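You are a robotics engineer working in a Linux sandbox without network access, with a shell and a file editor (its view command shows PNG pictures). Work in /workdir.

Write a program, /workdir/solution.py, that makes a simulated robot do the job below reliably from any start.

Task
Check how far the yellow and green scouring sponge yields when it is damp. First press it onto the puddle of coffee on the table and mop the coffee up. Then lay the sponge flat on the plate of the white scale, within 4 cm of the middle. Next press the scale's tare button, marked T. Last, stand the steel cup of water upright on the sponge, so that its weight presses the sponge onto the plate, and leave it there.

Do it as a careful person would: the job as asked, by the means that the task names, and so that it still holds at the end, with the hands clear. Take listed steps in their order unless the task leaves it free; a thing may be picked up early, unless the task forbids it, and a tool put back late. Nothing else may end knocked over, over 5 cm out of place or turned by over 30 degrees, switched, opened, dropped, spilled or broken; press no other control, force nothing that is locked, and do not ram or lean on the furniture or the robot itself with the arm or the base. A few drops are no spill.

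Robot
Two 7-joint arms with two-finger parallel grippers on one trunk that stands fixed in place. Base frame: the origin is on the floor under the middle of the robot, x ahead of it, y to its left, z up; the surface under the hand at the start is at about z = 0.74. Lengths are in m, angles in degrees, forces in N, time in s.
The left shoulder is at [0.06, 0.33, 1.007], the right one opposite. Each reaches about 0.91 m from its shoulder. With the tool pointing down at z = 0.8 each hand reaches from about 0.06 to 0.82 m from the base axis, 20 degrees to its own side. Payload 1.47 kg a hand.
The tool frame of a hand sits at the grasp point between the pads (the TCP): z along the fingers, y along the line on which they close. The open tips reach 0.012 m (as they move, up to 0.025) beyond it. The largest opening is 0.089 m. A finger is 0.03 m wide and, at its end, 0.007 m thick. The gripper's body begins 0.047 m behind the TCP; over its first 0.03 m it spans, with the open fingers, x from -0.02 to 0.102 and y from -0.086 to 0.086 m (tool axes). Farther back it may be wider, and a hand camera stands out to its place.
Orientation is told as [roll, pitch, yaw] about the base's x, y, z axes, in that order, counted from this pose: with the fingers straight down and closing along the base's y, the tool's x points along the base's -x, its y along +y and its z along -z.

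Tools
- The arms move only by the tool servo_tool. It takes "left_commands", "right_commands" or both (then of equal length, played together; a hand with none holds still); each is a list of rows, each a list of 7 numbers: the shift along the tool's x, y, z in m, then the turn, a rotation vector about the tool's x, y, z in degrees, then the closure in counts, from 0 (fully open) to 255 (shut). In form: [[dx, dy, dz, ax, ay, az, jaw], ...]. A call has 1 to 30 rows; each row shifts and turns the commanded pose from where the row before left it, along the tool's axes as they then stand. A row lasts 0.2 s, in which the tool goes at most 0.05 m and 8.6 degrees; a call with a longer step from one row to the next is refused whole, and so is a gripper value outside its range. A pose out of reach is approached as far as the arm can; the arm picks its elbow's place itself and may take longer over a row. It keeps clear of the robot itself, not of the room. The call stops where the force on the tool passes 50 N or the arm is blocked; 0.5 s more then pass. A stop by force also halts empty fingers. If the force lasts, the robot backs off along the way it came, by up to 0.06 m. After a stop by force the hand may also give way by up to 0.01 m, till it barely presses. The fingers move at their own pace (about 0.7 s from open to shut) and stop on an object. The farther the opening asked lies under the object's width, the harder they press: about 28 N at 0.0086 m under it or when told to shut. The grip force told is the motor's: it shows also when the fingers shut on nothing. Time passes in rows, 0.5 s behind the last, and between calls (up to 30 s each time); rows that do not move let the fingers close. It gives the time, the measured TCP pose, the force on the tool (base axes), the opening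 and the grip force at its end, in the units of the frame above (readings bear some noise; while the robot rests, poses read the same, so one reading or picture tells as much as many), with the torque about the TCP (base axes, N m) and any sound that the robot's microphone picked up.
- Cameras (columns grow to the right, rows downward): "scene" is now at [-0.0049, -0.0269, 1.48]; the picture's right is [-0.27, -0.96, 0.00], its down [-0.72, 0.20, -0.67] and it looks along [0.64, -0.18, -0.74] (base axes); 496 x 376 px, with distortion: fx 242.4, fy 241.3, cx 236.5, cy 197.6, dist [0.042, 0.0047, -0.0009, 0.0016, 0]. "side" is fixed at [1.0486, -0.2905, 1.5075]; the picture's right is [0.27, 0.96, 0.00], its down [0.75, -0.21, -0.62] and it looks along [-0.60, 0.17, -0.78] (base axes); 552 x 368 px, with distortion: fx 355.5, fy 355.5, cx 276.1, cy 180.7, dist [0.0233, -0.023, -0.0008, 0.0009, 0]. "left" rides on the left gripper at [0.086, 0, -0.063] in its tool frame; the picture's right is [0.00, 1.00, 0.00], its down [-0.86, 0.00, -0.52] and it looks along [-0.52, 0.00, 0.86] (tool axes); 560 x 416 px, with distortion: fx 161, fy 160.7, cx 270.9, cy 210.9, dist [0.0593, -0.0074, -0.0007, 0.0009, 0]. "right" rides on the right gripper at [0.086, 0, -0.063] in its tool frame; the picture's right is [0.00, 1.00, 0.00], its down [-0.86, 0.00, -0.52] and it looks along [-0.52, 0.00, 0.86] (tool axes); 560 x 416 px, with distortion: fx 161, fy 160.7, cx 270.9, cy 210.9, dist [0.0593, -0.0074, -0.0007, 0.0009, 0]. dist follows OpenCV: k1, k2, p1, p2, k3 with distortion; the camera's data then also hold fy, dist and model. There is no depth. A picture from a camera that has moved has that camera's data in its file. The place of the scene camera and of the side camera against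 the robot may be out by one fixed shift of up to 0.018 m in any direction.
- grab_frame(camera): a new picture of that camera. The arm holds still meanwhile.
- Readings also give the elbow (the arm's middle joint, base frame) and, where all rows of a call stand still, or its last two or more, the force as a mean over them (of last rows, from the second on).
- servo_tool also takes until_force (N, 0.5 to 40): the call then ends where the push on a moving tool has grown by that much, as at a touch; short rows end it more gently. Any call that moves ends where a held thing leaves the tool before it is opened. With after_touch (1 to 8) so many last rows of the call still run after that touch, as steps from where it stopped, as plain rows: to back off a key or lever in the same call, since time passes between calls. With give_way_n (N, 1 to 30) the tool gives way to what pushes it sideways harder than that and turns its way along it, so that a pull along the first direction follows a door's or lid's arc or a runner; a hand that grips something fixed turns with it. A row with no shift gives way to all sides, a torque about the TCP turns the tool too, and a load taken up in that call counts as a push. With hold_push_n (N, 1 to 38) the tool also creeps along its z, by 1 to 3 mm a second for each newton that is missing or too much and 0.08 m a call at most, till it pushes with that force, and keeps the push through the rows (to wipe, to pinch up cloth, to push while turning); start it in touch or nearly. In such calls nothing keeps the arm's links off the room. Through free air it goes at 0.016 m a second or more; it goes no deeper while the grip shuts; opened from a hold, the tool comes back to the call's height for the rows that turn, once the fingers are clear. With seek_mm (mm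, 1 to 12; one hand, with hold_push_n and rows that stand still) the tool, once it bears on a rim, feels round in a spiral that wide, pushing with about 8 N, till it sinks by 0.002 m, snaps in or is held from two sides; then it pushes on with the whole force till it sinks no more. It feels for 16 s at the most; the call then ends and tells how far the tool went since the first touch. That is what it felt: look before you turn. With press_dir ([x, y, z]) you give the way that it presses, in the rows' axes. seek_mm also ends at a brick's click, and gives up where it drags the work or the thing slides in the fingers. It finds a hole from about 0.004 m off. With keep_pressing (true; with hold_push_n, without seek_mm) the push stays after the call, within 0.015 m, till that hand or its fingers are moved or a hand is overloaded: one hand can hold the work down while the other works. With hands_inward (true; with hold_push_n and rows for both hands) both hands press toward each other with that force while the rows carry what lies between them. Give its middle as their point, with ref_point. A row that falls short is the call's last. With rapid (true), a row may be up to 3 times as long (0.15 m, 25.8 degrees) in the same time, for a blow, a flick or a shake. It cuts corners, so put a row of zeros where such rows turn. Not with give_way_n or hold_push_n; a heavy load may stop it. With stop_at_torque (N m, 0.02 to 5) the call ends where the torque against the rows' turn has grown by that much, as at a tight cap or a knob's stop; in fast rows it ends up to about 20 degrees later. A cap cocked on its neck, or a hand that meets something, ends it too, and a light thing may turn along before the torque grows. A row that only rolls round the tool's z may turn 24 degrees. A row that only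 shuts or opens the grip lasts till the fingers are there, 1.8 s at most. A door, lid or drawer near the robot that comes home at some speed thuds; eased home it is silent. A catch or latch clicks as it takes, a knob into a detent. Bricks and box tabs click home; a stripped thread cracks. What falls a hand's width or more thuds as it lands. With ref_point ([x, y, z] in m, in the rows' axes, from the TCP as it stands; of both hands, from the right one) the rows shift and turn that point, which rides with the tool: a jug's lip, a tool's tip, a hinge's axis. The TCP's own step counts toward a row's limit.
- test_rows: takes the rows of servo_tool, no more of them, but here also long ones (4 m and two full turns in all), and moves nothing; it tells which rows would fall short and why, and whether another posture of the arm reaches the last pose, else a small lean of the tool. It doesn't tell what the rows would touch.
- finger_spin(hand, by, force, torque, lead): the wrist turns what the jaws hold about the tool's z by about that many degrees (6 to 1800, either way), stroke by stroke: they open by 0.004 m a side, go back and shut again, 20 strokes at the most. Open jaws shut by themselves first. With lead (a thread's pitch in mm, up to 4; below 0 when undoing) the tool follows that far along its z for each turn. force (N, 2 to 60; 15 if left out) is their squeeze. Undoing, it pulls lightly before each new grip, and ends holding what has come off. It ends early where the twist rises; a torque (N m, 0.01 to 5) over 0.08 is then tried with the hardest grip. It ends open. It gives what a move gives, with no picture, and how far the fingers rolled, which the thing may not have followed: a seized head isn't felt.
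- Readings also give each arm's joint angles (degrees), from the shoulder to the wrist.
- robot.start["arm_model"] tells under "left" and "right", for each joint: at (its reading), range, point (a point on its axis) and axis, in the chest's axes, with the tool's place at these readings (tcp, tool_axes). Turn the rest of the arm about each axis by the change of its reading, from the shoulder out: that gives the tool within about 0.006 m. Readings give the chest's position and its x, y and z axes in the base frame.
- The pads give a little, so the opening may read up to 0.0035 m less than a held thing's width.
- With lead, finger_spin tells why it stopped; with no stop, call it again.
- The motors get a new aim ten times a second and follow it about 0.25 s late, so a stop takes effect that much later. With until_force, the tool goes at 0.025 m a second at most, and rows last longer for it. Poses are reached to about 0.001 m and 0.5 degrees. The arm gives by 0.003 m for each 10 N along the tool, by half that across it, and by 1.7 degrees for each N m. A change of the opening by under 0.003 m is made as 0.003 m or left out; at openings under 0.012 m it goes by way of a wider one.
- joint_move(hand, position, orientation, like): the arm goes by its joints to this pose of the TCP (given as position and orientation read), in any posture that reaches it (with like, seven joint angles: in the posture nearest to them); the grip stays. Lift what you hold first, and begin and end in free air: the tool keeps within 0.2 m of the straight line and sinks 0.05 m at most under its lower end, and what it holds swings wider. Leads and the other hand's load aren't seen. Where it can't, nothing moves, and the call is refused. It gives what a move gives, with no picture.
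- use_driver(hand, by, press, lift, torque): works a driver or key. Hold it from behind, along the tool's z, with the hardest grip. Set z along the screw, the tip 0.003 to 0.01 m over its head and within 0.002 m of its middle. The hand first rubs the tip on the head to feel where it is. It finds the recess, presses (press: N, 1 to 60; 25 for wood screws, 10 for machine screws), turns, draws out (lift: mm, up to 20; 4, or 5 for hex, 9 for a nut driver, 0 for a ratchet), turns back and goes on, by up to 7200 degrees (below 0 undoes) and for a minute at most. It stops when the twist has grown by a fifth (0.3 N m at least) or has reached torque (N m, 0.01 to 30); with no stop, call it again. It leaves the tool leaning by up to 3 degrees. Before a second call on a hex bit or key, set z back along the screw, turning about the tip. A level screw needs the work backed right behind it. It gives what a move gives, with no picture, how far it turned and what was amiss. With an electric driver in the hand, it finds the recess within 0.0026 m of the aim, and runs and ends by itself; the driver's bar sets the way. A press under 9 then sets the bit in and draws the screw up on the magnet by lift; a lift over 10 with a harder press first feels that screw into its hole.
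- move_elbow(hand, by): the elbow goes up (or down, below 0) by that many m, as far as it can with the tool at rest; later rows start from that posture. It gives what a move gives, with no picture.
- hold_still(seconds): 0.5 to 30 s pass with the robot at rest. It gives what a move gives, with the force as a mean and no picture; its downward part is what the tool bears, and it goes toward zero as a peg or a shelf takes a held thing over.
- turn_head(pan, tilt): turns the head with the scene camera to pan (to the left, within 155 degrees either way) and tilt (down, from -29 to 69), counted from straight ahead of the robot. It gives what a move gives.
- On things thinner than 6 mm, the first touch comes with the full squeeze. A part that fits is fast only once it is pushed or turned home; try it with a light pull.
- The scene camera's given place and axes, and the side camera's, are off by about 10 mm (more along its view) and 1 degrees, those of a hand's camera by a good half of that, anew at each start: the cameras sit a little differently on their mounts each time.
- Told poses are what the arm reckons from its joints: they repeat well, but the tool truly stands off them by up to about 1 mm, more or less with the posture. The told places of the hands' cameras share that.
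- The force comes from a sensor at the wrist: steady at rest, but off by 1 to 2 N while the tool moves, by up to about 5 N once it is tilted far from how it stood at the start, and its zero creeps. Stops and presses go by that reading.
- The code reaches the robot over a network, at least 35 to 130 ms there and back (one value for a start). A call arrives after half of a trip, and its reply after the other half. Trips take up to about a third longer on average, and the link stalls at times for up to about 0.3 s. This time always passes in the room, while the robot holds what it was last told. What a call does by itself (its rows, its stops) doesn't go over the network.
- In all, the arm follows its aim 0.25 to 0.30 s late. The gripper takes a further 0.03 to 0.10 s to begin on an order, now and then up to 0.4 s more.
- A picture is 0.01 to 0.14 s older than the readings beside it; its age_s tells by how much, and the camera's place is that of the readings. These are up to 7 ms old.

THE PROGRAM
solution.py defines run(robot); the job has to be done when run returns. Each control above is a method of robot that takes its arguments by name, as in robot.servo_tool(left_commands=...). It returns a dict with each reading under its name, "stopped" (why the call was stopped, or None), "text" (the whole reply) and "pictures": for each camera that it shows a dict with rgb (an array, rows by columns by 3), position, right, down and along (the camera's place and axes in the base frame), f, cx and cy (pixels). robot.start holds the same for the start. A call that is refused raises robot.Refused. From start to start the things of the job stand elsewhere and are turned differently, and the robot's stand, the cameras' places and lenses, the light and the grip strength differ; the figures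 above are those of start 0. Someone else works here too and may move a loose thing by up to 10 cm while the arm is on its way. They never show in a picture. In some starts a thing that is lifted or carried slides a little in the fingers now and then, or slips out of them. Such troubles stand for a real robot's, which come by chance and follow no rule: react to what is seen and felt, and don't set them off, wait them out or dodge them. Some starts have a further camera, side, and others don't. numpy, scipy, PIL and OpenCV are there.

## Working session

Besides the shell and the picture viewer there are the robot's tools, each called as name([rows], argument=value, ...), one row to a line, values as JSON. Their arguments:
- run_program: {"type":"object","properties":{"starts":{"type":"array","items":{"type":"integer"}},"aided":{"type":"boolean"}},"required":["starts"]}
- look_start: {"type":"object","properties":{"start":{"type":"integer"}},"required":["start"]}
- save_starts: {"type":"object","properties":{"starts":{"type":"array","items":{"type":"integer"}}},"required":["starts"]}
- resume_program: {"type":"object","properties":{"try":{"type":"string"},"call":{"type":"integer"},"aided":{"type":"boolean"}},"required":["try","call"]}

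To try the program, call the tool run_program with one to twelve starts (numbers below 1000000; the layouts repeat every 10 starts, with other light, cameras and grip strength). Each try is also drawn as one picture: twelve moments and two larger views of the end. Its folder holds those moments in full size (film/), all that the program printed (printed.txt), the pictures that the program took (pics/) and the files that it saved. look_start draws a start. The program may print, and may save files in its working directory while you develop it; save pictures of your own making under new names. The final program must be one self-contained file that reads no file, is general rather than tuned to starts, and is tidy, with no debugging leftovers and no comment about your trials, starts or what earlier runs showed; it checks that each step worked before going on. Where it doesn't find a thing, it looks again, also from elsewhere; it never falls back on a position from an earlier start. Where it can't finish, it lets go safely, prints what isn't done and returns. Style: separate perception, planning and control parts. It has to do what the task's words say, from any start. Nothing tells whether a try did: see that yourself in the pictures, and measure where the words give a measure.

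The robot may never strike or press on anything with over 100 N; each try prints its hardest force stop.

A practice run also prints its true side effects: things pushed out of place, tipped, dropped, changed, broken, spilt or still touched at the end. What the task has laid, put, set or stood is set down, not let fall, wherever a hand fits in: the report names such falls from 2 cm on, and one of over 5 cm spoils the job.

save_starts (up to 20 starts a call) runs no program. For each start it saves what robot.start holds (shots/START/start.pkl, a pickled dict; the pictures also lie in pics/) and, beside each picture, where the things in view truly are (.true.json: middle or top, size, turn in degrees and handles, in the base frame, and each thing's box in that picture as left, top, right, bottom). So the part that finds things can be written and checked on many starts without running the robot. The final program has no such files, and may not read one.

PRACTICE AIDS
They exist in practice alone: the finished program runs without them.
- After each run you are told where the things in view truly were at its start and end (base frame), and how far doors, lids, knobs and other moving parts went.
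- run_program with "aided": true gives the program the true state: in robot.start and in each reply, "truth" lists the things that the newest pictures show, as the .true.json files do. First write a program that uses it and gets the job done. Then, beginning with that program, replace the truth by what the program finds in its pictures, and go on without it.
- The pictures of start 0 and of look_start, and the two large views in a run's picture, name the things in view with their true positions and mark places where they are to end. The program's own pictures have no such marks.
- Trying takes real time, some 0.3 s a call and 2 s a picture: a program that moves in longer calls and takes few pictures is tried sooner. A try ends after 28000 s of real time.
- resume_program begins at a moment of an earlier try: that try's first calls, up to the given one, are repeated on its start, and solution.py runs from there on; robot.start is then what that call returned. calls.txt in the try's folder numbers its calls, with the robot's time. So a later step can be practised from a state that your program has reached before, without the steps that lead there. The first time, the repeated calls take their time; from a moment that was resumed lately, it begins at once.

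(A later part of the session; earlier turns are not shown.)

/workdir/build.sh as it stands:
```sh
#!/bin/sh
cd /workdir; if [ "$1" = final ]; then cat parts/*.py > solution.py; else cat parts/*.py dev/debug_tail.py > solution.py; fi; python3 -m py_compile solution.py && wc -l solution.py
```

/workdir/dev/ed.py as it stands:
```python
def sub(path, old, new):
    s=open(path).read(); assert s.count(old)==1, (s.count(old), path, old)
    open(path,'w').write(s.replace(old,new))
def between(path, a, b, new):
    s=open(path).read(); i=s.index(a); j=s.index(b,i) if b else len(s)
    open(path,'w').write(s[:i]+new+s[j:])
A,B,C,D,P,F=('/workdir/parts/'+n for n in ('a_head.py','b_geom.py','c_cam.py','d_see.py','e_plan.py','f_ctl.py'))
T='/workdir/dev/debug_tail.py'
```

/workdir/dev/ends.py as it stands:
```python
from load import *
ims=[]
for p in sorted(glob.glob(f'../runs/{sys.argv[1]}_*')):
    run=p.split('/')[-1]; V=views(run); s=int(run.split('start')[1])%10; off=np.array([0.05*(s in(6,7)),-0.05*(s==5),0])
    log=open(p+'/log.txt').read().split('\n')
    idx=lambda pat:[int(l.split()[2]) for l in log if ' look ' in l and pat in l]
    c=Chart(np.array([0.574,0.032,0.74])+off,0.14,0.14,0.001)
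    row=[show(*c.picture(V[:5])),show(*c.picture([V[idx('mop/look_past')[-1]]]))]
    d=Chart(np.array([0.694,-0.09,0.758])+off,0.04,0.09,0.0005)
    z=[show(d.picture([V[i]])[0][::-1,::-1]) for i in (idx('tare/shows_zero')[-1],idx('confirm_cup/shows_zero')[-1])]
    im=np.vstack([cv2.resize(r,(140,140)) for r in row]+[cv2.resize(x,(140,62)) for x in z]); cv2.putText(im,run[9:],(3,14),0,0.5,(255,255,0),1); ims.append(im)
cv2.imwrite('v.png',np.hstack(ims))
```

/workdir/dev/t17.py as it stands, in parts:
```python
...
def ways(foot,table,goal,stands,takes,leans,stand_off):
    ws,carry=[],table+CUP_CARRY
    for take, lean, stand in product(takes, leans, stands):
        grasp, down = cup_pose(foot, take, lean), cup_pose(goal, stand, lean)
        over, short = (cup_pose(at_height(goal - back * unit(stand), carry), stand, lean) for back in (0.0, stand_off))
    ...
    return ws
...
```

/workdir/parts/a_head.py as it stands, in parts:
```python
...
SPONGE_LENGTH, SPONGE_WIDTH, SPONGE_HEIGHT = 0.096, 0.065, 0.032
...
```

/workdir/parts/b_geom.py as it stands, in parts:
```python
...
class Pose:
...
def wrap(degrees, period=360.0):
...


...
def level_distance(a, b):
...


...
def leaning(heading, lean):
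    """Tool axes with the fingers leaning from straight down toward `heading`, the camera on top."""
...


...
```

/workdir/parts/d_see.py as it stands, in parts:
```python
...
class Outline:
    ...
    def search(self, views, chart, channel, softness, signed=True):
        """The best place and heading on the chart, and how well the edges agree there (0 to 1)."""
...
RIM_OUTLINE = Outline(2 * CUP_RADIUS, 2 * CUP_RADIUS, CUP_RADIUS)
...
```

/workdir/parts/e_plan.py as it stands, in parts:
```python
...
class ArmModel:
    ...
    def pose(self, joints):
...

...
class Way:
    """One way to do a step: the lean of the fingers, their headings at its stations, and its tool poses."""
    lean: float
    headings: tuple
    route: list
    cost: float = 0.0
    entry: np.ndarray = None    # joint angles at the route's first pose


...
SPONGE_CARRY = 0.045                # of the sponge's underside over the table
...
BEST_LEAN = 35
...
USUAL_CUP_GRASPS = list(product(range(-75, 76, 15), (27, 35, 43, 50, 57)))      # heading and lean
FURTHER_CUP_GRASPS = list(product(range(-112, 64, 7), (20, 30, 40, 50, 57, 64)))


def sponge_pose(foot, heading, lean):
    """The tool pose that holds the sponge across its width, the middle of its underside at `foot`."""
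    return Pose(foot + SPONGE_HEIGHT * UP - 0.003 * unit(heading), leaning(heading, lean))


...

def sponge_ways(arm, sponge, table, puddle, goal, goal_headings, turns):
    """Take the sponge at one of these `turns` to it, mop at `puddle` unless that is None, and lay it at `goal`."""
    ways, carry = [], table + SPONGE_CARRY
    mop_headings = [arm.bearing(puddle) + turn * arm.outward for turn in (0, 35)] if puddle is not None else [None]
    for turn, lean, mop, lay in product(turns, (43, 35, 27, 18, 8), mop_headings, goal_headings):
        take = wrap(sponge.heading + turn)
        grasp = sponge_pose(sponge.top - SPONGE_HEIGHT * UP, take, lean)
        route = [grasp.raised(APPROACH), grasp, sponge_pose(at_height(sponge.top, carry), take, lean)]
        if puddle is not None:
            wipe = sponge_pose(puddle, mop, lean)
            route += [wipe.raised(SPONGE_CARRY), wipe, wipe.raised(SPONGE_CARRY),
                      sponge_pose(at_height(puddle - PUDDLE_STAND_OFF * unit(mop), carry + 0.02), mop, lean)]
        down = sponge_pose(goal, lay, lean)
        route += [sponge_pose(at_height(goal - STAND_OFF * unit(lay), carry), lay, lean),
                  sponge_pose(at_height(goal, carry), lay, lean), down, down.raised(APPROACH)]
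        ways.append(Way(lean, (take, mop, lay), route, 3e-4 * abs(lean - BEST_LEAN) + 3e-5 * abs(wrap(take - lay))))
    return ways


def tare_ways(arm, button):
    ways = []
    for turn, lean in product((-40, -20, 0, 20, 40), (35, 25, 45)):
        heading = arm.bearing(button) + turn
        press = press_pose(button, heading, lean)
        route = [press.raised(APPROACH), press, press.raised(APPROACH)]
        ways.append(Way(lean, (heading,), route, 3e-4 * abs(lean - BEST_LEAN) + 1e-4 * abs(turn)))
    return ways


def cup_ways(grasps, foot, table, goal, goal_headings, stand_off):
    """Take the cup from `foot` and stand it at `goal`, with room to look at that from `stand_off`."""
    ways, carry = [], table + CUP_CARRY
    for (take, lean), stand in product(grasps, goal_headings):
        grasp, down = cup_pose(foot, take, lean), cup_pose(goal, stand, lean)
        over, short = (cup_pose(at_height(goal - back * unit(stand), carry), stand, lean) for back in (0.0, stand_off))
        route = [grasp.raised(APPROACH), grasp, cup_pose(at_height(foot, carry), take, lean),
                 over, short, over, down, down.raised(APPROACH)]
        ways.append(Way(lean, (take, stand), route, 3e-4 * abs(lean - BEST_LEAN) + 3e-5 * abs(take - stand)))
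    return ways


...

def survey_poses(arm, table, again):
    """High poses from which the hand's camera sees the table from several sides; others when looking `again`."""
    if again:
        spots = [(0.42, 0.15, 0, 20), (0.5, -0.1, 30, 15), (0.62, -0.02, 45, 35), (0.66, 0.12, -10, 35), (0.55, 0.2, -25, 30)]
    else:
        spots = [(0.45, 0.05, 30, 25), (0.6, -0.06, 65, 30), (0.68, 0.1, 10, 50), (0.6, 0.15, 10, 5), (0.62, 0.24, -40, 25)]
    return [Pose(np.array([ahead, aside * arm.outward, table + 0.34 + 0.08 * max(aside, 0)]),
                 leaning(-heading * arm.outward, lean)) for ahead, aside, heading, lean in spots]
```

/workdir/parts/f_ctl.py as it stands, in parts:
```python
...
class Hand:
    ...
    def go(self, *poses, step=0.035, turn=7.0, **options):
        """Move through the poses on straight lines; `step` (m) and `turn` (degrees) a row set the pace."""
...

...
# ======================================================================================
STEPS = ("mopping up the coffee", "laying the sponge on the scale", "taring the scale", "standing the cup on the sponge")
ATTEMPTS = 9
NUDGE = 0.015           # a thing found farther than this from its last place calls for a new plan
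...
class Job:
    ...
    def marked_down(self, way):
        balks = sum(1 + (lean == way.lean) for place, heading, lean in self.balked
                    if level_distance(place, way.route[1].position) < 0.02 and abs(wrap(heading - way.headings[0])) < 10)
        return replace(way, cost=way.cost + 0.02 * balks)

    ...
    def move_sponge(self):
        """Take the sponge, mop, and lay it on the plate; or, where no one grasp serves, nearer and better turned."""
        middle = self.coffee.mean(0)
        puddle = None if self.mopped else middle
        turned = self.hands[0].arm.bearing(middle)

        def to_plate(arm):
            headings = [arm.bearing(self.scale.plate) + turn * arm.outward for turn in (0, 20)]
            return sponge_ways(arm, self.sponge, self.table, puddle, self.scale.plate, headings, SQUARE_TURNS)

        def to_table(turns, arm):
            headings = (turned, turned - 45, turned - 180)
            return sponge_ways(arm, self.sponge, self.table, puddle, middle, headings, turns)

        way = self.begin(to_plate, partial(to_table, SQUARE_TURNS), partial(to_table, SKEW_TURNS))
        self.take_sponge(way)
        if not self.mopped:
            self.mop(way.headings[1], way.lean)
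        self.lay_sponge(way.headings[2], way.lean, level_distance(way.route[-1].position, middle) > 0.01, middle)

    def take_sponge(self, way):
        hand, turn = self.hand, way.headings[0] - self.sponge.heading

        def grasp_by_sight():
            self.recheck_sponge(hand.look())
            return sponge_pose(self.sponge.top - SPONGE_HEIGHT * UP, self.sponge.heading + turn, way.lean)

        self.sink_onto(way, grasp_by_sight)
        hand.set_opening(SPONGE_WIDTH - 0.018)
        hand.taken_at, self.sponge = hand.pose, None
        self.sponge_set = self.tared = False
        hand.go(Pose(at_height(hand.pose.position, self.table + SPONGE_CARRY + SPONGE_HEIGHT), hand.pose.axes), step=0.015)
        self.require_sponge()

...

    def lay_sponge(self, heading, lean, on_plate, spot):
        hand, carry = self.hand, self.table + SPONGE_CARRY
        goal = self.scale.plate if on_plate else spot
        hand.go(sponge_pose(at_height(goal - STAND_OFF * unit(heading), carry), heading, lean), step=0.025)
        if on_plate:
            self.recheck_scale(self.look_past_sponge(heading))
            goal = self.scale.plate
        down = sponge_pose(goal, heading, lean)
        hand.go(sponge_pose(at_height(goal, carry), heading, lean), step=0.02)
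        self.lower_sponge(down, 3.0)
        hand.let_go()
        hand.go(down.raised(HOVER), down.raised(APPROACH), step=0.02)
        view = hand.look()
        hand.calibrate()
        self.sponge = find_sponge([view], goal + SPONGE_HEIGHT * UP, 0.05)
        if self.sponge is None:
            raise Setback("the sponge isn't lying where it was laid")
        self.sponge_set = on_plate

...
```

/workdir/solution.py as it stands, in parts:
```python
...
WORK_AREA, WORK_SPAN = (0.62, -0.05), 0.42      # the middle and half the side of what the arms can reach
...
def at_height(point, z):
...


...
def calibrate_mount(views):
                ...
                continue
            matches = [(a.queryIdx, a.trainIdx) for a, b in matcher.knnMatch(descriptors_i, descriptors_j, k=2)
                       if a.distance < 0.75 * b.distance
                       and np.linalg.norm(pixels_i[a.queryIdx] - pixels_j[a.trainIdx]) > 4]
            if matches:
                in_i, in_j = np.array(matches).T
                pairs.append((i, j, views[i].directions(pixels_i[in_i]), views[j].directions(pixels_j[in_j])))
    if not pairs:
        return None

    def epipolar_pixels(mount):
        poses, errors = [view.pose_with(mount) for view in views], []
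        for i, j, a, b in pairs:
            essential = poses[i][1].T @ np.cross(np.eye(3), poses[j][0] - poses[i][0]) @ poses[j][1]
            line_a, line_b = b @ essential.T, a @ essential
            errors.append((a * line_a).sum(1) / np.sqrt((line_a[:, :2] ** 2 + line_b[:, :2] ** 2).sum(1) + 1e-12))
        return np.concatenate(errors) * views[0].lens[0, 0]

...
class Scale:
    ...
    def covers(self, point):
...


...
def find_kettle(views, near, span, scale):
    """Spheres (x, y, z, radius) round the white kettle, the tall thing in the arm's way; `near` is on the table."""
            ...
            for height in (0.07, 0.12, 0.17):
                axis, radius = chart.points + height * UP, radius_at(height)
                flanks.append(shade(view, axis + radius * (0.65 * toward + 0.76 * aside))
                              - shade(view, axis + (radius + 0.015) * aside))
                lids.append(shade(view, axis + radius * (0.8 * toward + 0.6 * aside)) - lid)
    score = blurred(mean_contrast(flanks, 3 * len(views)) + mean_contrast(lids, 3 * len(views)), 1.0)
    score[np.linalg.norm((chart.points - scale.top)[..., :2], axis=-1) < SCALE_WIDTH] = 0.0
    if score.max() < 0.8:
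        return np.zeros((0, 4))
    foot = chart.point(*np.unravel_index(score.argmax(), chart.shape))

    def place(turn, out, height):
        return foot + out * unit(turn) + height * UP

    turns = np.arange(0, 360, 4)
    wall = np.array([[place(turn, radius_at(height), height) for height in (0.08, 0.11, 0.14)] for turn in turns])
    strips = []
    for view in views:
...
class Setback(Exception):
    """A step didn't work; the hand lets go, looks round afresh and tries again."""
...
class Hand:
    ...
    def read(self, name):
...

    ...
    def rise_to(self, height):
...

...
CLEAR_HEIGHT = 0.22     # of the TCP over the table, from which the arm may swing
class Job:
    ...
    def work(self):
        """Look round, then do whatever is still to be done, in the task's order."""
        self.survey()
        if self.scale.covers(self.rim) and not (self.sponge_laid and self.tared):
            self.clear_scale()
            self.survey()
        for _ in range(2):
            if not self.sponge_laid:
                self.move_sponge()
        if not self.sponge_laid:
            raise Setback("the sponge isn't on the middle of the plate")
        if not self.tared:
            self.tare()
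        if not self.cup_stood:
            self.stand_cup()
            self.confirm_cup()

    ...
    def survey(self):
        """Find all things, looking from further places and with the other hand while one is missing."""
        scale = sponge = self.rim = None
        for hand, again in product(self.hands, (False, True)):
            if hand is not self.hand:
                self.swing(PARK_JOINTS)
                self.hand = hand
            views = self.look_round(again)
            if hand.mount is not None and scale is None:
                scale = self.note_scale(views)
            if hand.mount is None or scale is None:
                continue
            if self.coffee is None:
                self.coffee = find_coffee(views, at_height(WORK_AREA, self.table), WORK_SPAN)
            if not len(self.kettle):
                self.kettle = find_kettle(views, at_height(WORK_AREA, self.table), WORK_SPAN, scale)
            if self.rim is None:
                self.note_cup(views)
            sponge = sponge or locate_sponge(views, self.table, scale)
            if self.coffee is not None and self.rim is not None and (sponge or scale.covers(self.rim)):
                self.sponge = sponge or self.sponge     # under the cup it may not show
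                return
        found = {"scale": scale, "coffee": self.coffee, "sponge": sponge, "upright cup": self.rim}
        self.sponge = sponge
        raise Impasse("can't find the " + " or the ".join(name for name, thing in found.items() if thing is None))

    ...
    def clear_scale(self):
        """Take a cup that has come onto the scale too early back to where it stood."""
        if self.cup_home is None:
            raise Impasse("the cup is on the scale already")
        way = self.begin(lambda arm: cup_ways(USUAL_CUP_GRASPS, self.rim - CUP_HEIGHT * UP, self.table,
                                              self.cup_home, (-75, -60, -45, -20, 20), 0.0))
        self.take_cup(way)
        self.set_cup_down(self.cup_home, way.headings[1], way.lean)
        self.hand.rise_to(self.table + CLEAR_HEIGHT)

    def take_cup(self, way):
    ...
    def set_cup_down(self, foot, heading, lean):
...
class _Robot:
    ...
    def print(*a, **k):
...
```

View /workdir/runs/014_start12/film.png

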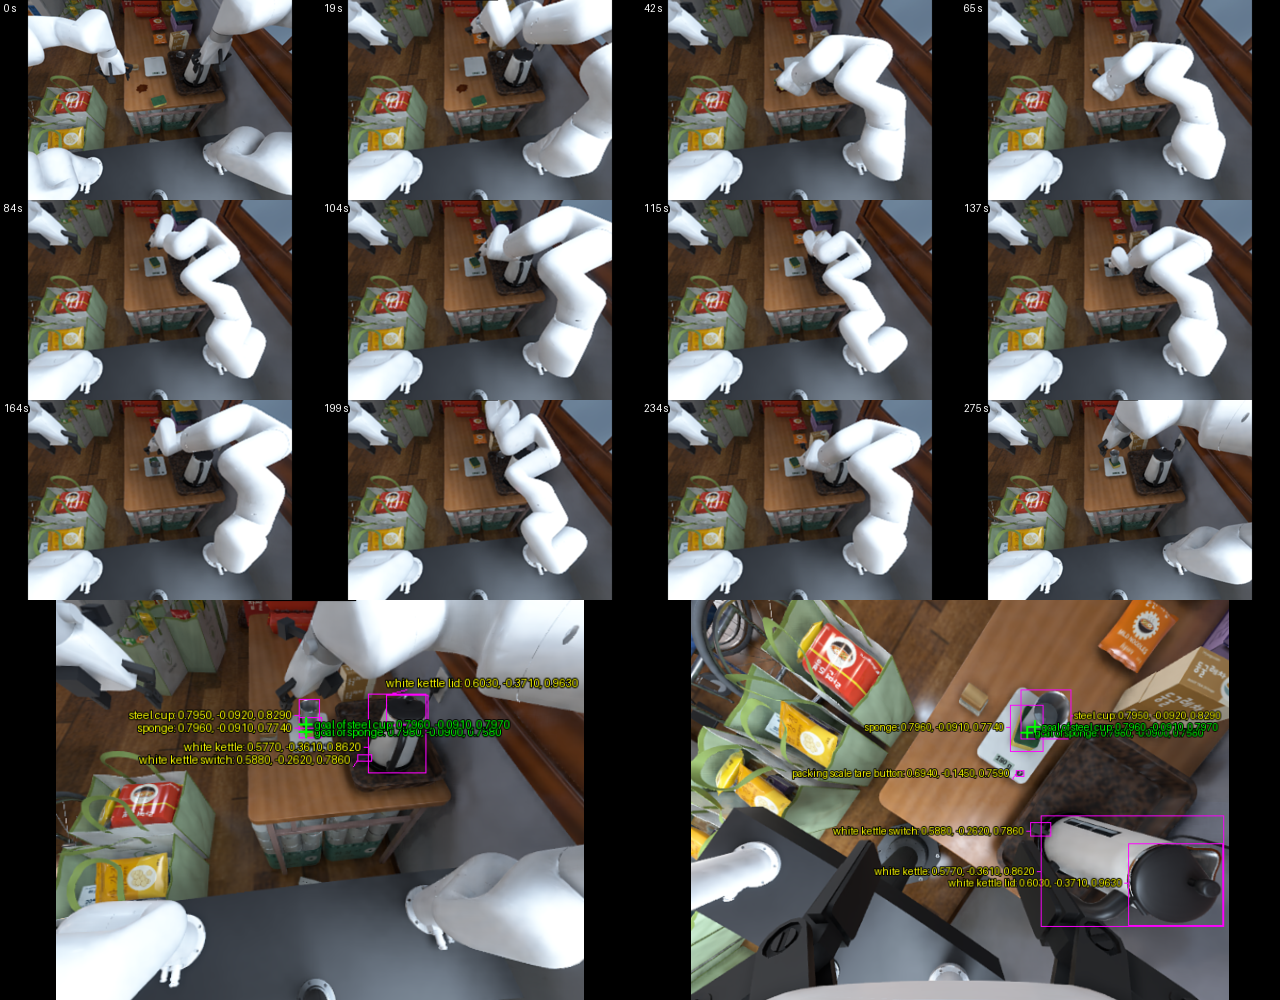

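```bash
cd /workdir/dev && cat > e7.py <<'EOF'
from ed import *
sub(F,'''            self.clear_scale()
            self.survey()
''','''            self.clear_scale()
            raise Setback("the cup had come onto the scale too early")
''')
sub(F,'''        self.set_cup_down(self.cup_home, way.headings[1], way.lean)
        self.hand.rise_to(self.table + CLEAR_HEIGHT)
''','''        self.set_cup_down(self.cup_home, way.headings[1], way.lean)
''')
sub(F,"        scale = sponge = self.rim = None\n","        scale = sponge = kettle = self.rim = None\n")
sub(F,'''            if not len(self.kettle):
                self.kettle = find_kettle(views, at_height(WORK_AREA, self.table), WORK_SPAN, scale)
''','''            if kettle is None:
                kettle = find_kettle(views, at_height(WORK_AREA, self.table), WORK_SPAN, scale)
                self.kettle = self.kettle if kettle is None else kettle
''')
sub(F,'''            if self.coffee is not None and self.rim is not None and (sponge or scale.covers(self.rim)):
''','''            if kettle is None and not again:
                continue
            if self.coffee is not None and self.rim is not None and (sponge or scale.covers(self.rim)):
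''')
sub(D,"        return np.zeros((0, 4))\n","        return None\n")
EOF
python3 e7.py; cd ..; ./build.sh final; awk 'length>120{print FILENAME": "FNR": "length}' parts/*.py; python3 -m pyflakes solution.py 2>&1 | head; python3 - <<'EOF'
import ast,re,collections
s=open('/workdir/solution.py').read(); t=ast.parse(s)
names=set()
for n in ast.walk(t):
    if isinstance(n,(ast.FunctionDef,ast.ClassDef)): names.add(n.name)
    if isinstance(n,ast.Name) and isinstance(n.ctx,ast.Store): names.add(n.id)
    if isinstance(n,ast.Attribute) and isinstance(n.ctx,ast.Store): names.add(n.attr)
    if isinstance(n,ast.arg): names.add(n.arg)
    if isinstance(n,ast.alias): names.add(n.asname or n.name)
w=collections.Counter(re.findall(r'\w+',s))
print([n for n in names if w[n]<2])
for f in ast.walk(t):
    if isinstance(f,ast.FunctionDef):
        st={n.id for n in ast.walk(f) if isinstance(n,ast.Name) and isinstance(n.ctx,ast.Store)}|{a.arg for a in f.args.args}
        ld={n.id for n in ast.walk(f) if isinstance(n,ast.Name) and isinstance(n.ctx,ast.Load)}
        u=st-ld-{'_','self'}
        if u: print(f.name,u)
EOF
grep -n "truth\|open(\|start [0-9]\|trial" solution.py
```

```text
1416 solution.py
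parts/e_plan.py: 239: 126
parts/e_plan.py: 241: 124
parts/f_ctl.py: 119: 121
parts/f_ctl.py: 221: 121
parts/f_ctl.py: 371: 123
python3.13: No module named pyflakes
[]
486:    trials = [(*RIM_OUTLINE.search(views, chart, channel, softness * chart.step, signed)[:2], channel, signed)
488:    score, rim, channel, signed = max(trials, key=lambda trial: trial[0])
```

```bash
cd /workdir/dev && cat > e8.py <<'EOF'
from ed import *
between(P,'def survey_poses',None,'''def survey_poses(arm, table, again):
    """High poses from which the hand's camera sees the table from several sides; others when looking `again`."""
    return [Pose(np.array([ahead, aside * arm.outward, table + 0.34 + 0.08 * max(aside, 0)]),
                 leaning(-heading * arm.outward, lean))
            for ahead, aside, heading, lean in (FURTHER_OUTLOOKS if again else USUAL_OUTLOOKS)]
''')
sub(P,'''FURTHER_CUP_GRASPS = list(product(range(-112, 64, 7), (20, 30, 40, 50, 57, 64)))
''','''FURTHER_CUP_GRASPS = list(product(range(-112, 64, 7), (20, 30, 40, 50, 57, 64)))
# Where the hand looks from: ahead, to the arm's own side, its heading toward the other side, and its lean.
USUAL_OUTLOOKS = [(0.45, 0.05, 30, 25), (0.6, -0.06, 65, 30), (0.68, 0.1, 10, 50),
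                  (0.6, 0.15, 10, 5), (0.62, 0.24, -40, 25)]
FURTHER_OUTLOOKS = [(0.42, 0.15, 0, 20), (0.5, -0.1, 30, 15), (0.62, -0.02, 45, 35),
                    (0.66, 0.12, -10, 35), (0.55, 0.2, -25, 30)]
''')
sub(F,'''"taring the scale", "standing the cup on the sponge")''','''"taring the scale",
         "standing the cup on the sponge")''')
sub(F,'''        balks = sum(1 + (lean == way.lean) for place, heading, lean in self.balked
                    if level_distance(place, way.route[1].position) < 0.02 and abs(wrap(heading - way.headings[0])) < 10)
''','''        """The way, costlier for each like grasp that has met something."""
        grasp, take = way.route[1].position, way.headings[0]
        balks = sum(1 + (lean == way.lean) for place, heading, lean in self.balked
                    if level_distance(place, grasp) < 0.02 and abs(wrap(heading - take)) < 10)
''')
sub(F,'''        hand.go(Pose(at_height(hand.pose.position, self.table + SPONGE_CARRY + SPONGE_HEIGHT), hand.pose.axes), step=0.015)
''','''        lifted = at_height(hand.pose.position, self.table + SPONGE_CARRY + SPONGE_HEIGHT)
        hand.go(Pose(lifted, hand.pose.axes), step=0.015)
''')
sub(D,'''    trials = [(*RIM_OUTLINE.search(views, chart, channel, softness * chart.step, signed)[:2], channel, signed)
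              for channel''','''    finds = [(*RIM_OUTLINE.search(views, chart, channel, softness * chart.step, signed)[:2], channel, signed)
             for channel''')
sub(D,"max(trials, key=lambda trial: trial[0])","max(finds, key=lambda find: find[0])")
sub(F,'''    def lay_sponge(self, heading, lean, on_plate, spot):
        hand, carry = self.hand, self.table + SPONGE_CARRY
        goal = self.scale.plate if on_plate else spot
        hand.go(''','''    def lay_sponge(self, goal, heading, lean):
        hand, carry, on_plate = self.hand, self.table + SPONGE_CARRY, self.scale.covers(goal)
        hand.go(''')
sub(F,"        self.lay_sponge(way.headings[2], way.lean, level_distance(way.route[-1].position, middle) > 0.01, middle)\n","        self.lay_sponge(way.goal, way.headings[2], way.lean)\n")
sub(P,'''    """One way to do a step: the lean of the fingers, their headings at its stations, and its tool poses."""
    lean: float
''','''    """One way to do a step: where it ends, the fingers' lean, their headings at its stations, and its tool poses."""
    goal: np.ndarray
    lean: float
''')
sub(P,'''        ways.append(Way(lean, (take, mop, lay), route, 3e-4 * abs(lean - BEST_LEAN) + 3e-5 * abs(wrap(take - lay))))
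''','''        ways.append(Way(goal, lean, (take, mop, lay), route, way_cost(lean, wrap(take - lay))))
''')
sub(P,'''        ways.append(Way(lean, (heading,), route, 3e-4 * abs(lean - BEST_LEAN) + 1e-4 * abs(turn)))
''','''        ways.append(Way(button, lean, (heading,), route, way_cost(lean, 3 * turn)))
''')
sub(P,'''        ways.append(Way(lean, (take, stand), route, 3e-4 * abs(lean - BEST_LEAN) + 3e-5 * abs(take - stand)))
''','''        ways.append(Way(goal, lean, (take, stand), route, way_cost(lean, take - stand)))
''')
sub(P,'''def sponge_ways(''','''def way_cost(lean, turn):
    """How much ease (m) a way has to offer to make up for an awkward lean and for turning the hand."""
    return 3e-4 * abs(lean - BEST_LEAN) + 3e-5 * abs(turn)


def sponge_ways(''')
EOF
python3 e8.py; cd ..; ./build.sh; awk 'length>120{print FILENAME": "FNR": "length}' parts/*.py
```

```text
1479 solution.py
```

run_program(starts=[30,31,32,33,34,35,36,37,38,39])

```text
start 30: the program ran to its end; ended at 133 s after 80 calls; force stops 0; side effects: none; picture: runs/015_start30/film.png
truly, at the start (base frame, m): sponge middle [0.443, -0.099, 0.756]; packing scale pan top [0.798, -0.09, 0.758], turned -90.0 degrees; packing scale tare button middle [0.694, -0.145, 0.759], slid to -0.0 (shut 0.0, open 0.002); steel cup middle [0.8, -0.3, 0.787], turned -90.0 degrees; white kettle lid middle [0.603, -0.37, 0.963], turned to -0.0 degrees (shut 0.0, open 82.0); white kettle middle [0.577, -0.36, 0.862], turned 160.0 degrees; white kettle switch middle [0.588, -0.261, 0.786], turned to 0.0 degrees (shut 0.0, open 14.0); kettle base middle [0.607, -0.371, 0.759], turned 160.0 degrees; wicker tray middle [0.67, -0.365, 0.767], turned -90.0 degrees; kettle base cord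 middle [0.698, -0.498, 0.824]; kettle base plug middle [0.75, -0.538, 0.93], turned -180.0 degrees
truly, at the end (base frame, m): sponge middle [0.795, -0.09, 0.774]; packing scale pan top [0.798, -0.09, 0.758], turned -90.0 degrees; packing scale tare button middle [0.694, -0.145, 0.759], slid to -0.0 (shut 0.0, open 0.002); steel cup middle [0.794, -0.091, 0.829], turned -61.0 degrees; white kettle lid middle [0.603, -0.37, 0.963], turned to -0.0 degrees (shut 0.0, open 82.0); white kettle switch middle [0.588, -0.261, 0.786], turned to 0.0 degrees (shut 0.0, open 14.0); white kettle middle [0.577, -0.36, 0.862], turned 160.0 degrees
truly, parts that move: packing scale tare button slides from 0 (shut) to 2 (open) mm: -0 at the start, -0 to 1.5 on the way, -0 at the end; white kettle lid turns from 0 (shut) to 82 (open) degrees: -0 at the start, -0 to -0 on the way, -0 at the end; white kettle switch turns from 0 (shut) to 14 (open) degrees: 0 at the start, 0 to 0 on the way, 0 at the end
All done.

start 31: the program ran to its end; ended at 133 s after 80 calls; force stops 0; side effects: none; picture: runs/015_start31/film.png
truly, at the start (base frame, m): sponge middle [0.6, -0.117, 0.756]; packing scale pan top [0.798, -0.09, 0.758], turned -90.0 degrees; packing scale tare button middle [0.694, -0.145, 0.759], slid to -0.0 (shut 0.0, open 0.002); steel cup middle [0.8, -0.3, 0.787], turned -90.0 degrees; white kettle lid middle [0.603, -0.371, 0.963], turned to -0.0 degrees (shut 0.0, open 82.0); white kettle middle [0.577, -0.361, 0.862], turned 160.0 degrees; white kettle switch middle [0.588, -0.262, 0.786], turned to 0.0 degrees (shut 0.0, open 14.0); kettle base middle [0.607, -0.371, 0.759], turned 160.0 degrees; wicker tray middle [0.67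, -0.365, 0.767], turned -90.0 degrees; kettle base cord middle [0.698, -0.499, 0.824]; kettle base plug middle [0.75, -0.538, 0.93], turned 180.0 degrees; polishing pad middle [0.79, 0.08, 0.757], turned -90.0 degrees; packing scale middle [0.78, -0.09, 0.749], turned -90.0 degrees
truly, at the end (base frame, m): sponge middle [0.796, -0.09, 0.774]; packing scale pan top [0.798, -0.09, 0.758], turned -90.0 degrees; packing scale tare button middle [0.694, -0.145, 0.759], slid to -0.0 (shut 0.0, open 0.002); steel cup middle [0.796, -0.091, 0.829], turned -58.0 degrees; white kettle lid middle [0.603, -0.371, 0.963], turned to -0.0 degrees (shut 0.0, open 82.0); white kettle switch middle [0.588, -0.262, 0.786], turned to 0.0 degrees (shut 0.0, open 14.0); white kettle middle [0.577, -0.361, 0.862], turned 160.0 degrees
truly, parts that move: packing scale tare button slides from 0 (shut) to 2 (open) mm: -0 at the start, -0 to 1.7 on the way, -0 at the end; white kettle lid turns from 0 (shut) to 82 (open) degrees: -0 at the start, -0 to -0 on the way, -0 at the end; white kettle switch turns from 0 (shut) to 14 (open) degrees: 0 at the start, 0 to 0 on the way, 0 at the end
All done.

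start 32: the program ran to its end; ended at 143 s after 81 calls; force stops 0; side effects: none; picture: runs/015_start32/film.png
truly, at the start (base frame, m): sponge middle [0.429, -0.076, 0.756]; packing scale pan top [0.798, -0.09, 0.758], turned -90.0 degrees; packing scale tare button middle [0.694, -0.145, 0.759], slid to -0.0 (shut 0.0, open 0.002); steel cup middle [0.8, -0.3, 0.787], turned -90.0 degrees; white kettle lid middle [0.603, -0.37, 0.963], turned to -0.0 degrees (shut 0.0, open 82.0); white kettle middle [0.577, -0.36, 0.862], turned 160.0 degrees; white kettle switch middle [0.588, -0.261, 0.786], turned to 0.0 degrees (shut 0.0, open 14.0); kettle base middle [0.607, -0.371, 0.759], turned 160.0 degrees; polishing pad middle [0.79, 0.08, 0.757], turned -90.0 degrees; wicker tray middle [0.67, -0.365, 0.767], turned -90.0 degrees; kettle base cord middle [0.698, -0.498, 0.824]; kettle base plug middle [0.75, -0.538, 0.93], turned -180.0 degrees; packing scale middle [0.78, -0.09, 0.749], turned -90.0 degrees
truly, at the end (base frame, m): sponge middle [0.797, -0.091, 0.774]; packing scale pan top [0.798, -0.09, 0.758], turned -90.0 degrees; packing scale tare button middle [0.694, -0.145, 0.759], slid to -0.0 (shut 0.0, open 0.002); steel cup middle [0.796, -0.092, 0.829], turned -58.0 degrees; white kettle lid middle [0.603, -0.37, 0.963], turned to -0.0 degrees (shut 0.0, open 82.0); white kettle switch middle [0.588, -0.261, 0.786], turned to 0.0 degrees (shut 0.0, open 14.0); white kettle middle [0.577, -0.36, 0.862], turned 160.0 degrees
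truly, parts that move: packing scale tare button slides from 0 (shut) to 2 (open) mm: -0 at the start, -0 to 1.5 on the way, -0 at the end; white kettle lid turns from 0 (shut) to 82 (open) degrees: -0 at the start, -0 to -0 on the way, -0 at the end; white kettle switch turns from 0 (shut) to 14 (open) degrees: 0 at the start, 0 to 0 on the way, 0 at the end
All done.

start 33: the program ran to its end; ended at 141 s after 82 calls; force stops 0; side effects: none; picture: runs/015_start33/film.png
truly, at the start (base frame, m): sponge middle [0.437, 0.005, 0.756]; packing scale pan top [0.798, -0.09, 0.758], turned -90.0 degrees; packing scale tare button middle [0.694, -0.145, 0.759], slid to -0.0 (shut 0.0, open 0.002); steel cup middle [0.8, -0.3, 0.787], turned -90.0 degrees; white kettle switch middle [0.588, -0.262, 0.786], turned to 0.0 degrees (shut 0.0, open 14.0); white kettle lid middle [0.603, -0.371, 0.963], turned to -0.0 degrees (shut 0.0, open 82.0); white kettle middle [0.577, -0.361, 0.862], turned 160.0 degrees; kettle base middle [0.607, -0.371, 0.759], turned 160.0 degrees; wicker tray middle [0.67, -0.365, 0.767], turned -90.0 degrees
truly, at the end (base frame, m): sponge middle [0.798, -0.092, 0.774]; packing scale pan top [0.798, -0.09, 0.758], turned -90.0 degrees; packing scale tare button middle [0.694, -0.145, 0.759], slid to -0.0 (shut 0.0, open 0.002); steel cup middle [0.796, -0.095, 0.829], turned -60.0 degrees; white kettle lid middle [0.603, -0.371, 0.963], turned to -0.0 degrees (shut 0.0, open 82.0); white kettle switch middle [0.588, -0.262, 0.786], turned to 0.0 degrees (shut 0.0, open 14.0); white kettle middle [0.577, -0.361, 0.862], turned 160.0 degrees
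truly, parts that move: packing scale tare button slides from 0 (shut) to 2 (open) mm: -0 at the start, -0 to 1.5 on the way, -0 at the end; white kettle switch turns from 0 (shut) to 14 (open) degrees: 0 at the start, 0 to 0 on the way, 0 at the end; white kettle lid turns from 0 (shut) to 82 (open) degrees: -0 at the start, -0 to -0 on the way, -0 at the end
All done.

start 34: the program ran to its end; ended at 141 s after 80 calls; force stops 0; side effects: none; picture: runs/015_start34/film.png
truly, at the start (base frame, m): sponge middle [0.577, -0.147, 0.756]; packing scale pan top [0.798, -0.09, 0.758], turned -90.0 degrees; packing scale tare button middle [0.694, -0.145, 0.759], slid to -0.0 (shut 0.0, open 0.002); steel cup middle [0.8, -0.3, 0.787], turned -90.0 degrees; white kettle lid middle [0.603, -0.37, 0.963], turned to -0.0 degrees (shut 0.0, open 82.0); white kettle middle [0.577, -0.36, 0.862], turned 160.0 degrees; white kettle switch middle [0.588, -0.261, 0.786], turned to 0.0 degrees (shut 0.0, open 14.0); kettle base middle [0.607, -0.371, 0.759], turned 160.0 degrees; kettle base cord middle [0.698, -0.498, 0.824]; wicker tray middle [0.67, -0.365, 0.767], turned -90.0 degrees; kettle base plug middle [0.75, -0.538, 0.93], turned -180.0 degrees; polishing pad middle [0.79, 0.08, 0.757], turned -90.0 degrees; packing scale middle [0.78, -0.09, 0.749], turned -90.0 degrees
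truly, at the end (base frame, m): sponge middle [0.794, -0.089, 0.774]; packing scale pan top [0.798, -0.09, 0.758], turned -90.0 degrees; packing scale tare button middle [0.694, -0.145, 0.759], slid to -0.0 (shut 0.0, open 0.002); steel cup middle [0.793, -0.092, 0.829], turned -58.0 degrees; white kettle lid middle [0.603, -0.37, 0.963], turned to -0.0 degrees (shut 0.0, open 82.0); white kettle switch middle [0.588, -0.261, 0.786], turned to 0.0 degrees (shut 0.0, open 14.0); white kettle middle [0.577, -0.36, 0.862], turned 160.0 degrees
truly, parts that move: packing scale tare button slides from 0 (shut) to 2 (open) mm: -0 at the start, -0 to 1.5 on the way, -0 at the end; white kettle lid turns from 0 (shut) to 82 (open) degrees: -0 at the start, -0 to -0 on the way, -0 at the end; white kettle switch turns from 0 (shut) to 14 (open) degrees: 0 at the start, 0 to 0 on the way, 0 at the end
All done.

start 35: the program ran to its end; ended at 137 s after 80 calls; force stops 0; side effects: none; picture: runs/015_start35/film.png
truly, at the start (base frame, m): sponge middle [0.538, -0.182, 0.756]; packing scale pan top [0.798, -0.14, 0.758], turned -90.0 degrees; packing scale tare button middle [0.694, -0.195, 0.759], slid to -0.0 (shut 0.0, open 0.002); steel cup middle [0.8, -0.35, 0.787], turned -90.0 degrees; white kettle lid middle [0.603, -0.42, 0.963], turned to -0.0 degrees (shut 0.0, open 82.0); white kettle middle [0.577, -0.41, 0.862], turned 160.0 degrees; white kettle switch middle [0.588, -0.311, 0.786], turned to 0.0 degrees (shut 0.0, open 14.0); polishing pad middle [0.79, 0.03, 0.757], turned -90.0 degrees; kettle base middle [0.607, -0.421, 0.759], turned 160.0 degrees; packing scale middle [0.78, -0.14, 0.749], turned -90.0 degrees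; wicker tray middle [0.67, -0.415, 0.767], turned -90.0 degrees; kettle base cord middle [0.698, -0.548, 0.824]
truly, at the end (base frame, m): sponge middle [0.797, -0.141, 0.774]; packing scale pan top [0.798, -0.14, 0.758], turned -90.0 degrees; packing scale tare button middle [0.694, -0.195, 0.759], slid to -0.0 (shut 0.0, open 0.002); steel cup middle [0.796, -0.143, 0.829], turned -61.0 degrees; white kettle lid middle [0.603, -0.42, 0.963], turned to -0.0 degrees (shut 0.0, open 82.0); white kettle switch middle [0.588, -0.311, 0.786], turned to 0.0 degrees (shut 0.0, open 14.0)
truly, parts that move: packing scale tare button slides from 0 (shut) to 2 (open) mm: -0 at the start, -0 to 1.5 on the way, -0 at the end; white kettle lid turns from 0 (shut) to 82 (open) degrees: -0 at the start, -0 to -0 on the way, -0 at the end; white kettle switch turns from 0 (shut) to 14 (open) degrees: 0 at the start, 0 to 0 on the way, 0 at the end
All done.

start 36: the program ran to its end; ended at 181 s after 107 calls; force stops 0; side effects: none; picture: runs/015_start36/film.png
truly, at the start (base frame, m): sponge middle [0.557, -0.128, 0.756]; packing scale pan top [0.848, -0.09, 0.758], turned -90.0 degrees; packing scale tare button middle [0.744, -0.145, 0.759], slid to -0.0 (shut 0.0, open 0.002); steel cup middle [0.85, -0.3, 0.787], turned -90.0 degrees; white kettle lid middle [0.653, -0.37, 0.963], turned to -0.0 degrees (shut 0.0, open 82.0); white kettle middle [0.627, -0.36, 0.862], turned 160.0 degrees; white kettle switch middle [0.638, -0.261, 0.786], turned to 0.0 degrees (shut 0.0, open 14.0); kettle base middle [0.657, -0.371, 0.759], turned 160.0 degrees; wicker tray middle [0.72, -0.365, 0.767], turned -90.0 degrees; polishing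 pad middle [0.84, 0.08, 0.757], turned -90.0 degrees; kettle base cord middle [0.748, -0.498, 0.824]; packing scale middle [0.83, -0.09, 0.749], turned -90.0 degrees; kettle base plug middle [0.8, -0.538, 0.93], turned -180.0 degrees
truly, at the end (base frame, m): sponge middle [0.846, -0.092, 0.774]; packing scale pan top [0.848, -0.09, 0.758], turned -90.0 degrees; packing scale tare button middle [0.744, -0.145, 0.759], slid to -0.0 (shut 0.0, open 0.002); steel cup middle [0.845, -0.093, 0.829], turned -46.0 degrees; white kettle lid middle [0.653, -0.37, 0.963], turned to -0.0 degrees (shut 0.0, open 82.0); white kettle switch middle [0.638, -0.261, 0.786], turned to 0.0 degrees (shut 0.0, open 14.0)
truly, parts that move: packing scale tare button slides from 0 (shut) to 2 (open) mm: -0 at the start, -0 to 1.5 on the way, -0 at the end; white kettle lid turns from 0 (shut) to 82 (open) degrees: -0 at the start, -0 to -0 on the way, -0 at the end; white kettle switch turns from 0 (shut) to 14 (open) degrees: 0 at the start, 0 to 0 on the way, 0 at the end
Setback: the cup slid in the fingers and is taken afresh
All done.

start 37: the program ran to its end; ended at 143 s after 80 calls; force stops 0; side effects: none; picture: runs/015_start37/film.png
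truly, at the start (base frame, m): sponge middle [0.748, 0.098, 0.756]; packing scale pan top [0.848, -0.09, 0.758], turned -90.0 degrees; packing scale tare button middle [0.744, -0.145, 0.759], slid to -0.0 (shut 0.0, open 0.002); steel cup middle [0.85, -0.3, 0.787], turned -90.0 degrees; white kettle lid middle [0.653, -0.371, 0.963], turned to -0.0 degrees (shut 0.0, open 82.0); white kettle middle [0.627, -0.361, 0.862], turned 160.0 degrees; white kettle switch middle [0.638, -0.262, 0.786], turned to 0.0 degrees (shut 0.0, open 14.0); kettle base middle [0.657, -0.371, 0.759], turned 160.0 degrees; wicker tray middle [0.72, -0.365, 0.767], turned -90.0 degrees; kettle base cord middle [0.748, -0.499, 0.824]; kettle base plug middle [0.8, -0.538, 0.93], turned 180.0 degrees; packing scale middle [0.83, -0.09, 0.749], turned -90.0 degrees; polishing pad middle [0.84, 0.08, 0.757], turned -90.0 degrees
truly, at the end (base frame, m): sponge middle [0.847, -0.092, 0.774]; packing scale pan top [0.848, -0.09, 0.758], turned -90.0 degrees; packing scale tare button middle [0.744, -0.145, 0.759], slid to -0.0 (shut 0.0, open 0.002); steel cup middle [0.847, -0.095, 0.829], turned -39.0 degrees; white kettle lid middle [0.653, -0.371, 0.963], turned to -0.0 degrees (shut 0.0, open 82.0); white kettle switch middle [0.638, -0.262, 0.786], turned to 0.0 degrees (shut 0.0, open 14.0)
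truly, parts that move: packing scale tare button slides from 0 (shut) to 2 (open) mm: -0 at the start, -0 to 1.5 on the way, -0 at the end; white kettle lid turns from 0 (shut) to 82 (open) degrees: -0 at the start, -0 to -0 on the way, -0 at the end; white kettle switch turns from 0 (shut) to 14 (open) degrees: 0 at the start, 0 to 0 on the way, 0 at the end
All done.

start 38: the program ran to its end; ended at 134 s after 81 calls; force stops 0; side effects: none; picture: runs/015_start38/film.png
truly, at the start (base frame, m): sponge middle [0.443, -0.077, 0.756]; packing scale pan top [0.798, -0.09, 0.758], turned -90.0 degrees; packing scale tare button middle [0.694, -0.145, 0.759], slid to -0.0 (shut 0.0, open 0.002); steel cup middle [0.8, -0.3, 0.787], turned -90.0 degrees; white kettle lid middle [0.603, -0.371, 0.963], turned to -0.0 degrees (shut 0.0, open 82.0); white kettle middle [0.577, -0.361, 0.862], turned 160.0 degrees; white kettle switch middle [0.588, -0.262, 0.786], turned to 0.0 degrees (shut 0.0, open 14.0); kettle base middle [0.607, -0.371, 0.759], turned 160.0 degrees; wicker tray middle [0.67, -0.365, 0.767], turned -90.0 degrees; kettle base cord middle [0.698, -0.499, 0.824]; kettle base plug middle [0.75, -0.538, 0.93], turned 180.0 degrees; polishing pad middle [0.79, 0.08, 0.757], turned -90.0 degrees
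truly, at the end (base frame, m): sponge middle [0.798, -0.09, 0.774]; packing scale pan top [0.798, -0.09, 0.758], turned -90.0 degrees; packing scale tare button middle [0.694, -0.145, 0.759], slid to -0.0 (shut 0.0, open 0.002); steel cup middle [0.798, -0.085, 0.829], turned -38.0 degrees; white kettle lid middle [0.603, -0.371, 0.963], turned to -0.0 degrees (shut 0.0, open 82.0); white kettle switch middle [0.588, -0.262, 0.786], turned to 0.0 degrees (shut 0.0, open 14.0); white kettle middle [0.577, -0.361, 0.862], turned 160.0 degrees
truly, parts that move: packing scale tare button slides from 0 (shut) to 2 (open) mm: -0 at the start, -0 to 1.5 on the way, -0 at the end; white kettle lid turns from 0 (shut) to 82 (open) degrees: -0 at the start, -0 to -0 on the way, -0 at the end; white kettle switch turns from 0 (shut) to 14 (open) degrees: 0 at the start, 0 to 0 on the way, 0 at the end
All done.

start 39: the program ran to its end; ended at 162 s after 95 calls; force stops 0; side effects: none; picture: runs/015_start39/film.png
truly, at the start (base frame, m): sponge middle [0.429, 0.018, 0.756]; packing scale pan top [0.798, -0.09, 0.758], turned -90.0 degrees; packing scale tare button middle [0.694, -0.145, 0.759], slid to -0.0 (shut 0.0, open 0.002); steel cup middle [0.8, -0.3, 0.787], turned -90.0 degrees; white kettle lid middle [0.603, -0.371, 0.963], turned to -0.0 degrees (shut 0.0, open 82.0); white kettle middle [0.577, -0.361, 0.862], turned 160.0 degrees; white kettle switch middle [0.588, -0.262, 0.786], turned to 0.0 degrees (shut 0.0, open 14.0); kettle base middle [0.607, -0.371, 0.759], turned 160.0 degrees; wicker tray middle [0.67, -0.365, 0.767], turned -90.0 degrees; kettle base cord middle [0.698, -0.499, 0.824]; kettle base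 plug middle [0.75, -0.538, 0.93], turned 180.0 degrees; packing scale middle [0.78, -0.09, 0.749], turned -90.0 degrees; polishing pad middle [0.79, 0.08, 0.757], turned -90.0 degrees
truly, at the end (base frame, m): sponge middle [0.796, -0.091, 0.774]; packing scale pan top [0.798, -0.09, 0.758], turned -90.0 degrees; packing scale tare button middle [0.694, -0.145, 0.759], slid to -0.0 (shut 0.0, open 0.002); steel cup middle [0.794, -0.094, 0.829], turned -61.0 degrees; white kettle lid middle [0.603, -0.371, 0.963], turned to -0.0 degrees (shut 0.0, open 82.0); white kettle switch middle [0.588, -0.262, 0.786], turned to 0.0 degrees (shut 0.0, open 14.0); white kettle middle [0.577, -0.361, 0.862], turned 160.0 degrees
truly, parts that move: packing scale tare button slides from 0 (shut) to 2 (open) mm: -0 at the start, -0 to 1.7 on the way, -0 at the end; white kettle lid turns from 0 (shut) to 82 (open) degrees: -0 at the start, -0 to -0 on the way, -0 at the end; white kettle switch turns from 0 (shut) to 14 (open) degrees: 0 at the start, 0 to 0 on the way, 0 at the end
Setback: the right arm took another posture than planned
All done.
```

```bash
cd /workdir && grep -B5 -A3 "PRINT Setback" runs/015_start39/log.txt | cut -c1-230; grep " way " runs/015_start39/log.txt; echo; grep -B4 -A2 "PRINT Setback" runs/015_start36/log.txt | cut -c1-200; grep -B2 "PRINT Setback" runs/015_start39/log.txt >/dev/null; head -c 0 /dev/null; ls runs/015_start39; cd dev; python3 ends.py 015
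```

```text
     locate_cup -> [0.7982, -0.2991, 0.826]
     find_sponge -> None
     find_sponge -> [0.4292, 0.017, 0.772] 46.3
     way (35, [46, 35, 18], [33.0, -1.0, 14.0, 147.0, 25.0, -0.0, -24.0])
15 joint begin/swing/swing r t 27.2 p [0.4268, 0.0143, 0.9016] o [0.2, 34.9, -133.7] F [-0.3, 0.5, 0.2] w 0.0889 g 0.1 q [48, -2, -2, 147, 19, 0, -20] 
PRINT Setback: the right arm took another posture than planned
16 servo run/back_off/rise_to r t 28.4 p [0.4273, 0.0142, 0.9612] o [0.2, 34.9, -133.8] F [-0.4, 0.3, 0.1] w 0.0889 g 0.0 q [43, -10, 1, 144, 8, 11, -10] 
17 joint survey/look_round/swing r t 30.7 p [0.489, -0.0409, 1.1166] o [0.0, 28.9, -146.0] F [-0.3, 0.4, 0.3] w 0.0889 g 0.1 q [34, -14, 0, 118, 0, 47, 0] 
18 servo survey/look_round/go r t 31.7 p [0.4497, -0.0498, 1.0841] o [0.2, 25.2, -149.9] F [0.1, 0.3, 0.5] w 0.0889 g 0.0 q [34, -19, 3, 126, -3, 48, 8] 
     way (35, [46, 35, 18], [33.0, -1.0, 14.0, 147.0, 25.0, -0.0, -24.0])
     way (35, [47, 35, 18], [13.0, -2.0, 35.0, 146.0, 33.0, 1.0, -32.0])
     way (35, [16], [36.0, 22.0, -19.0, 113.0, 23.0, 12.0, -17.0])
     way (35, [-45, -12], [22.0, 44.0, -20.0, 71.0, -20.0, 47.0, 66.0])

64 servo stand_cup/take_cup/set_opening r t 115.8 p [0.8528, -0.302, 0.8044] o [-0.6, 34.8, 134.7] F [-0.1, 1.2, 0.7] w 0.0728 g 19.7 q [10, 68, -4, 48, -33, 47, 73] 
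65 servo stand_cup/take_cup/go r t 118.4 p [0.8529, -0.3036, 0.8816] o [0.2, 35.1, 135.3] F [0.2, 0.5, -1.4] w 0.0721 g 21.1 q [10, 62, -4, 46, -31, 54, 68] 
66 look 17 take_cup/look_past_cup/look
     measure_slide -> 0.022
PRINT Setback: the cup slid in the fingers and is taken afresh
67 hold_ back_off/touch_down/upward_force r t 119.6 p [0.8529, -0.3035, 0.8814] o [0.2, 35.1, 135.3] F [0.2, 0.5, -1.4] w 0.0721 g 20.7 q [10, 62, -4, 46, -31, 54, 68] 
68 servo run/back_off/touch_down r t 124.4 p [0.8533, -0.3031, 0.8278] o [-0.3, 34.8, 135.0] F [0.6, 1.3, 0.3] w 0.0721 g 20.9 q [10, 66, -5, 47, -31, 49, 71] stopped in row 21 (right hand): the force
calls.txt
film
film.png
log.txt
pics
printed.txt
solution.py
views.pkl
```

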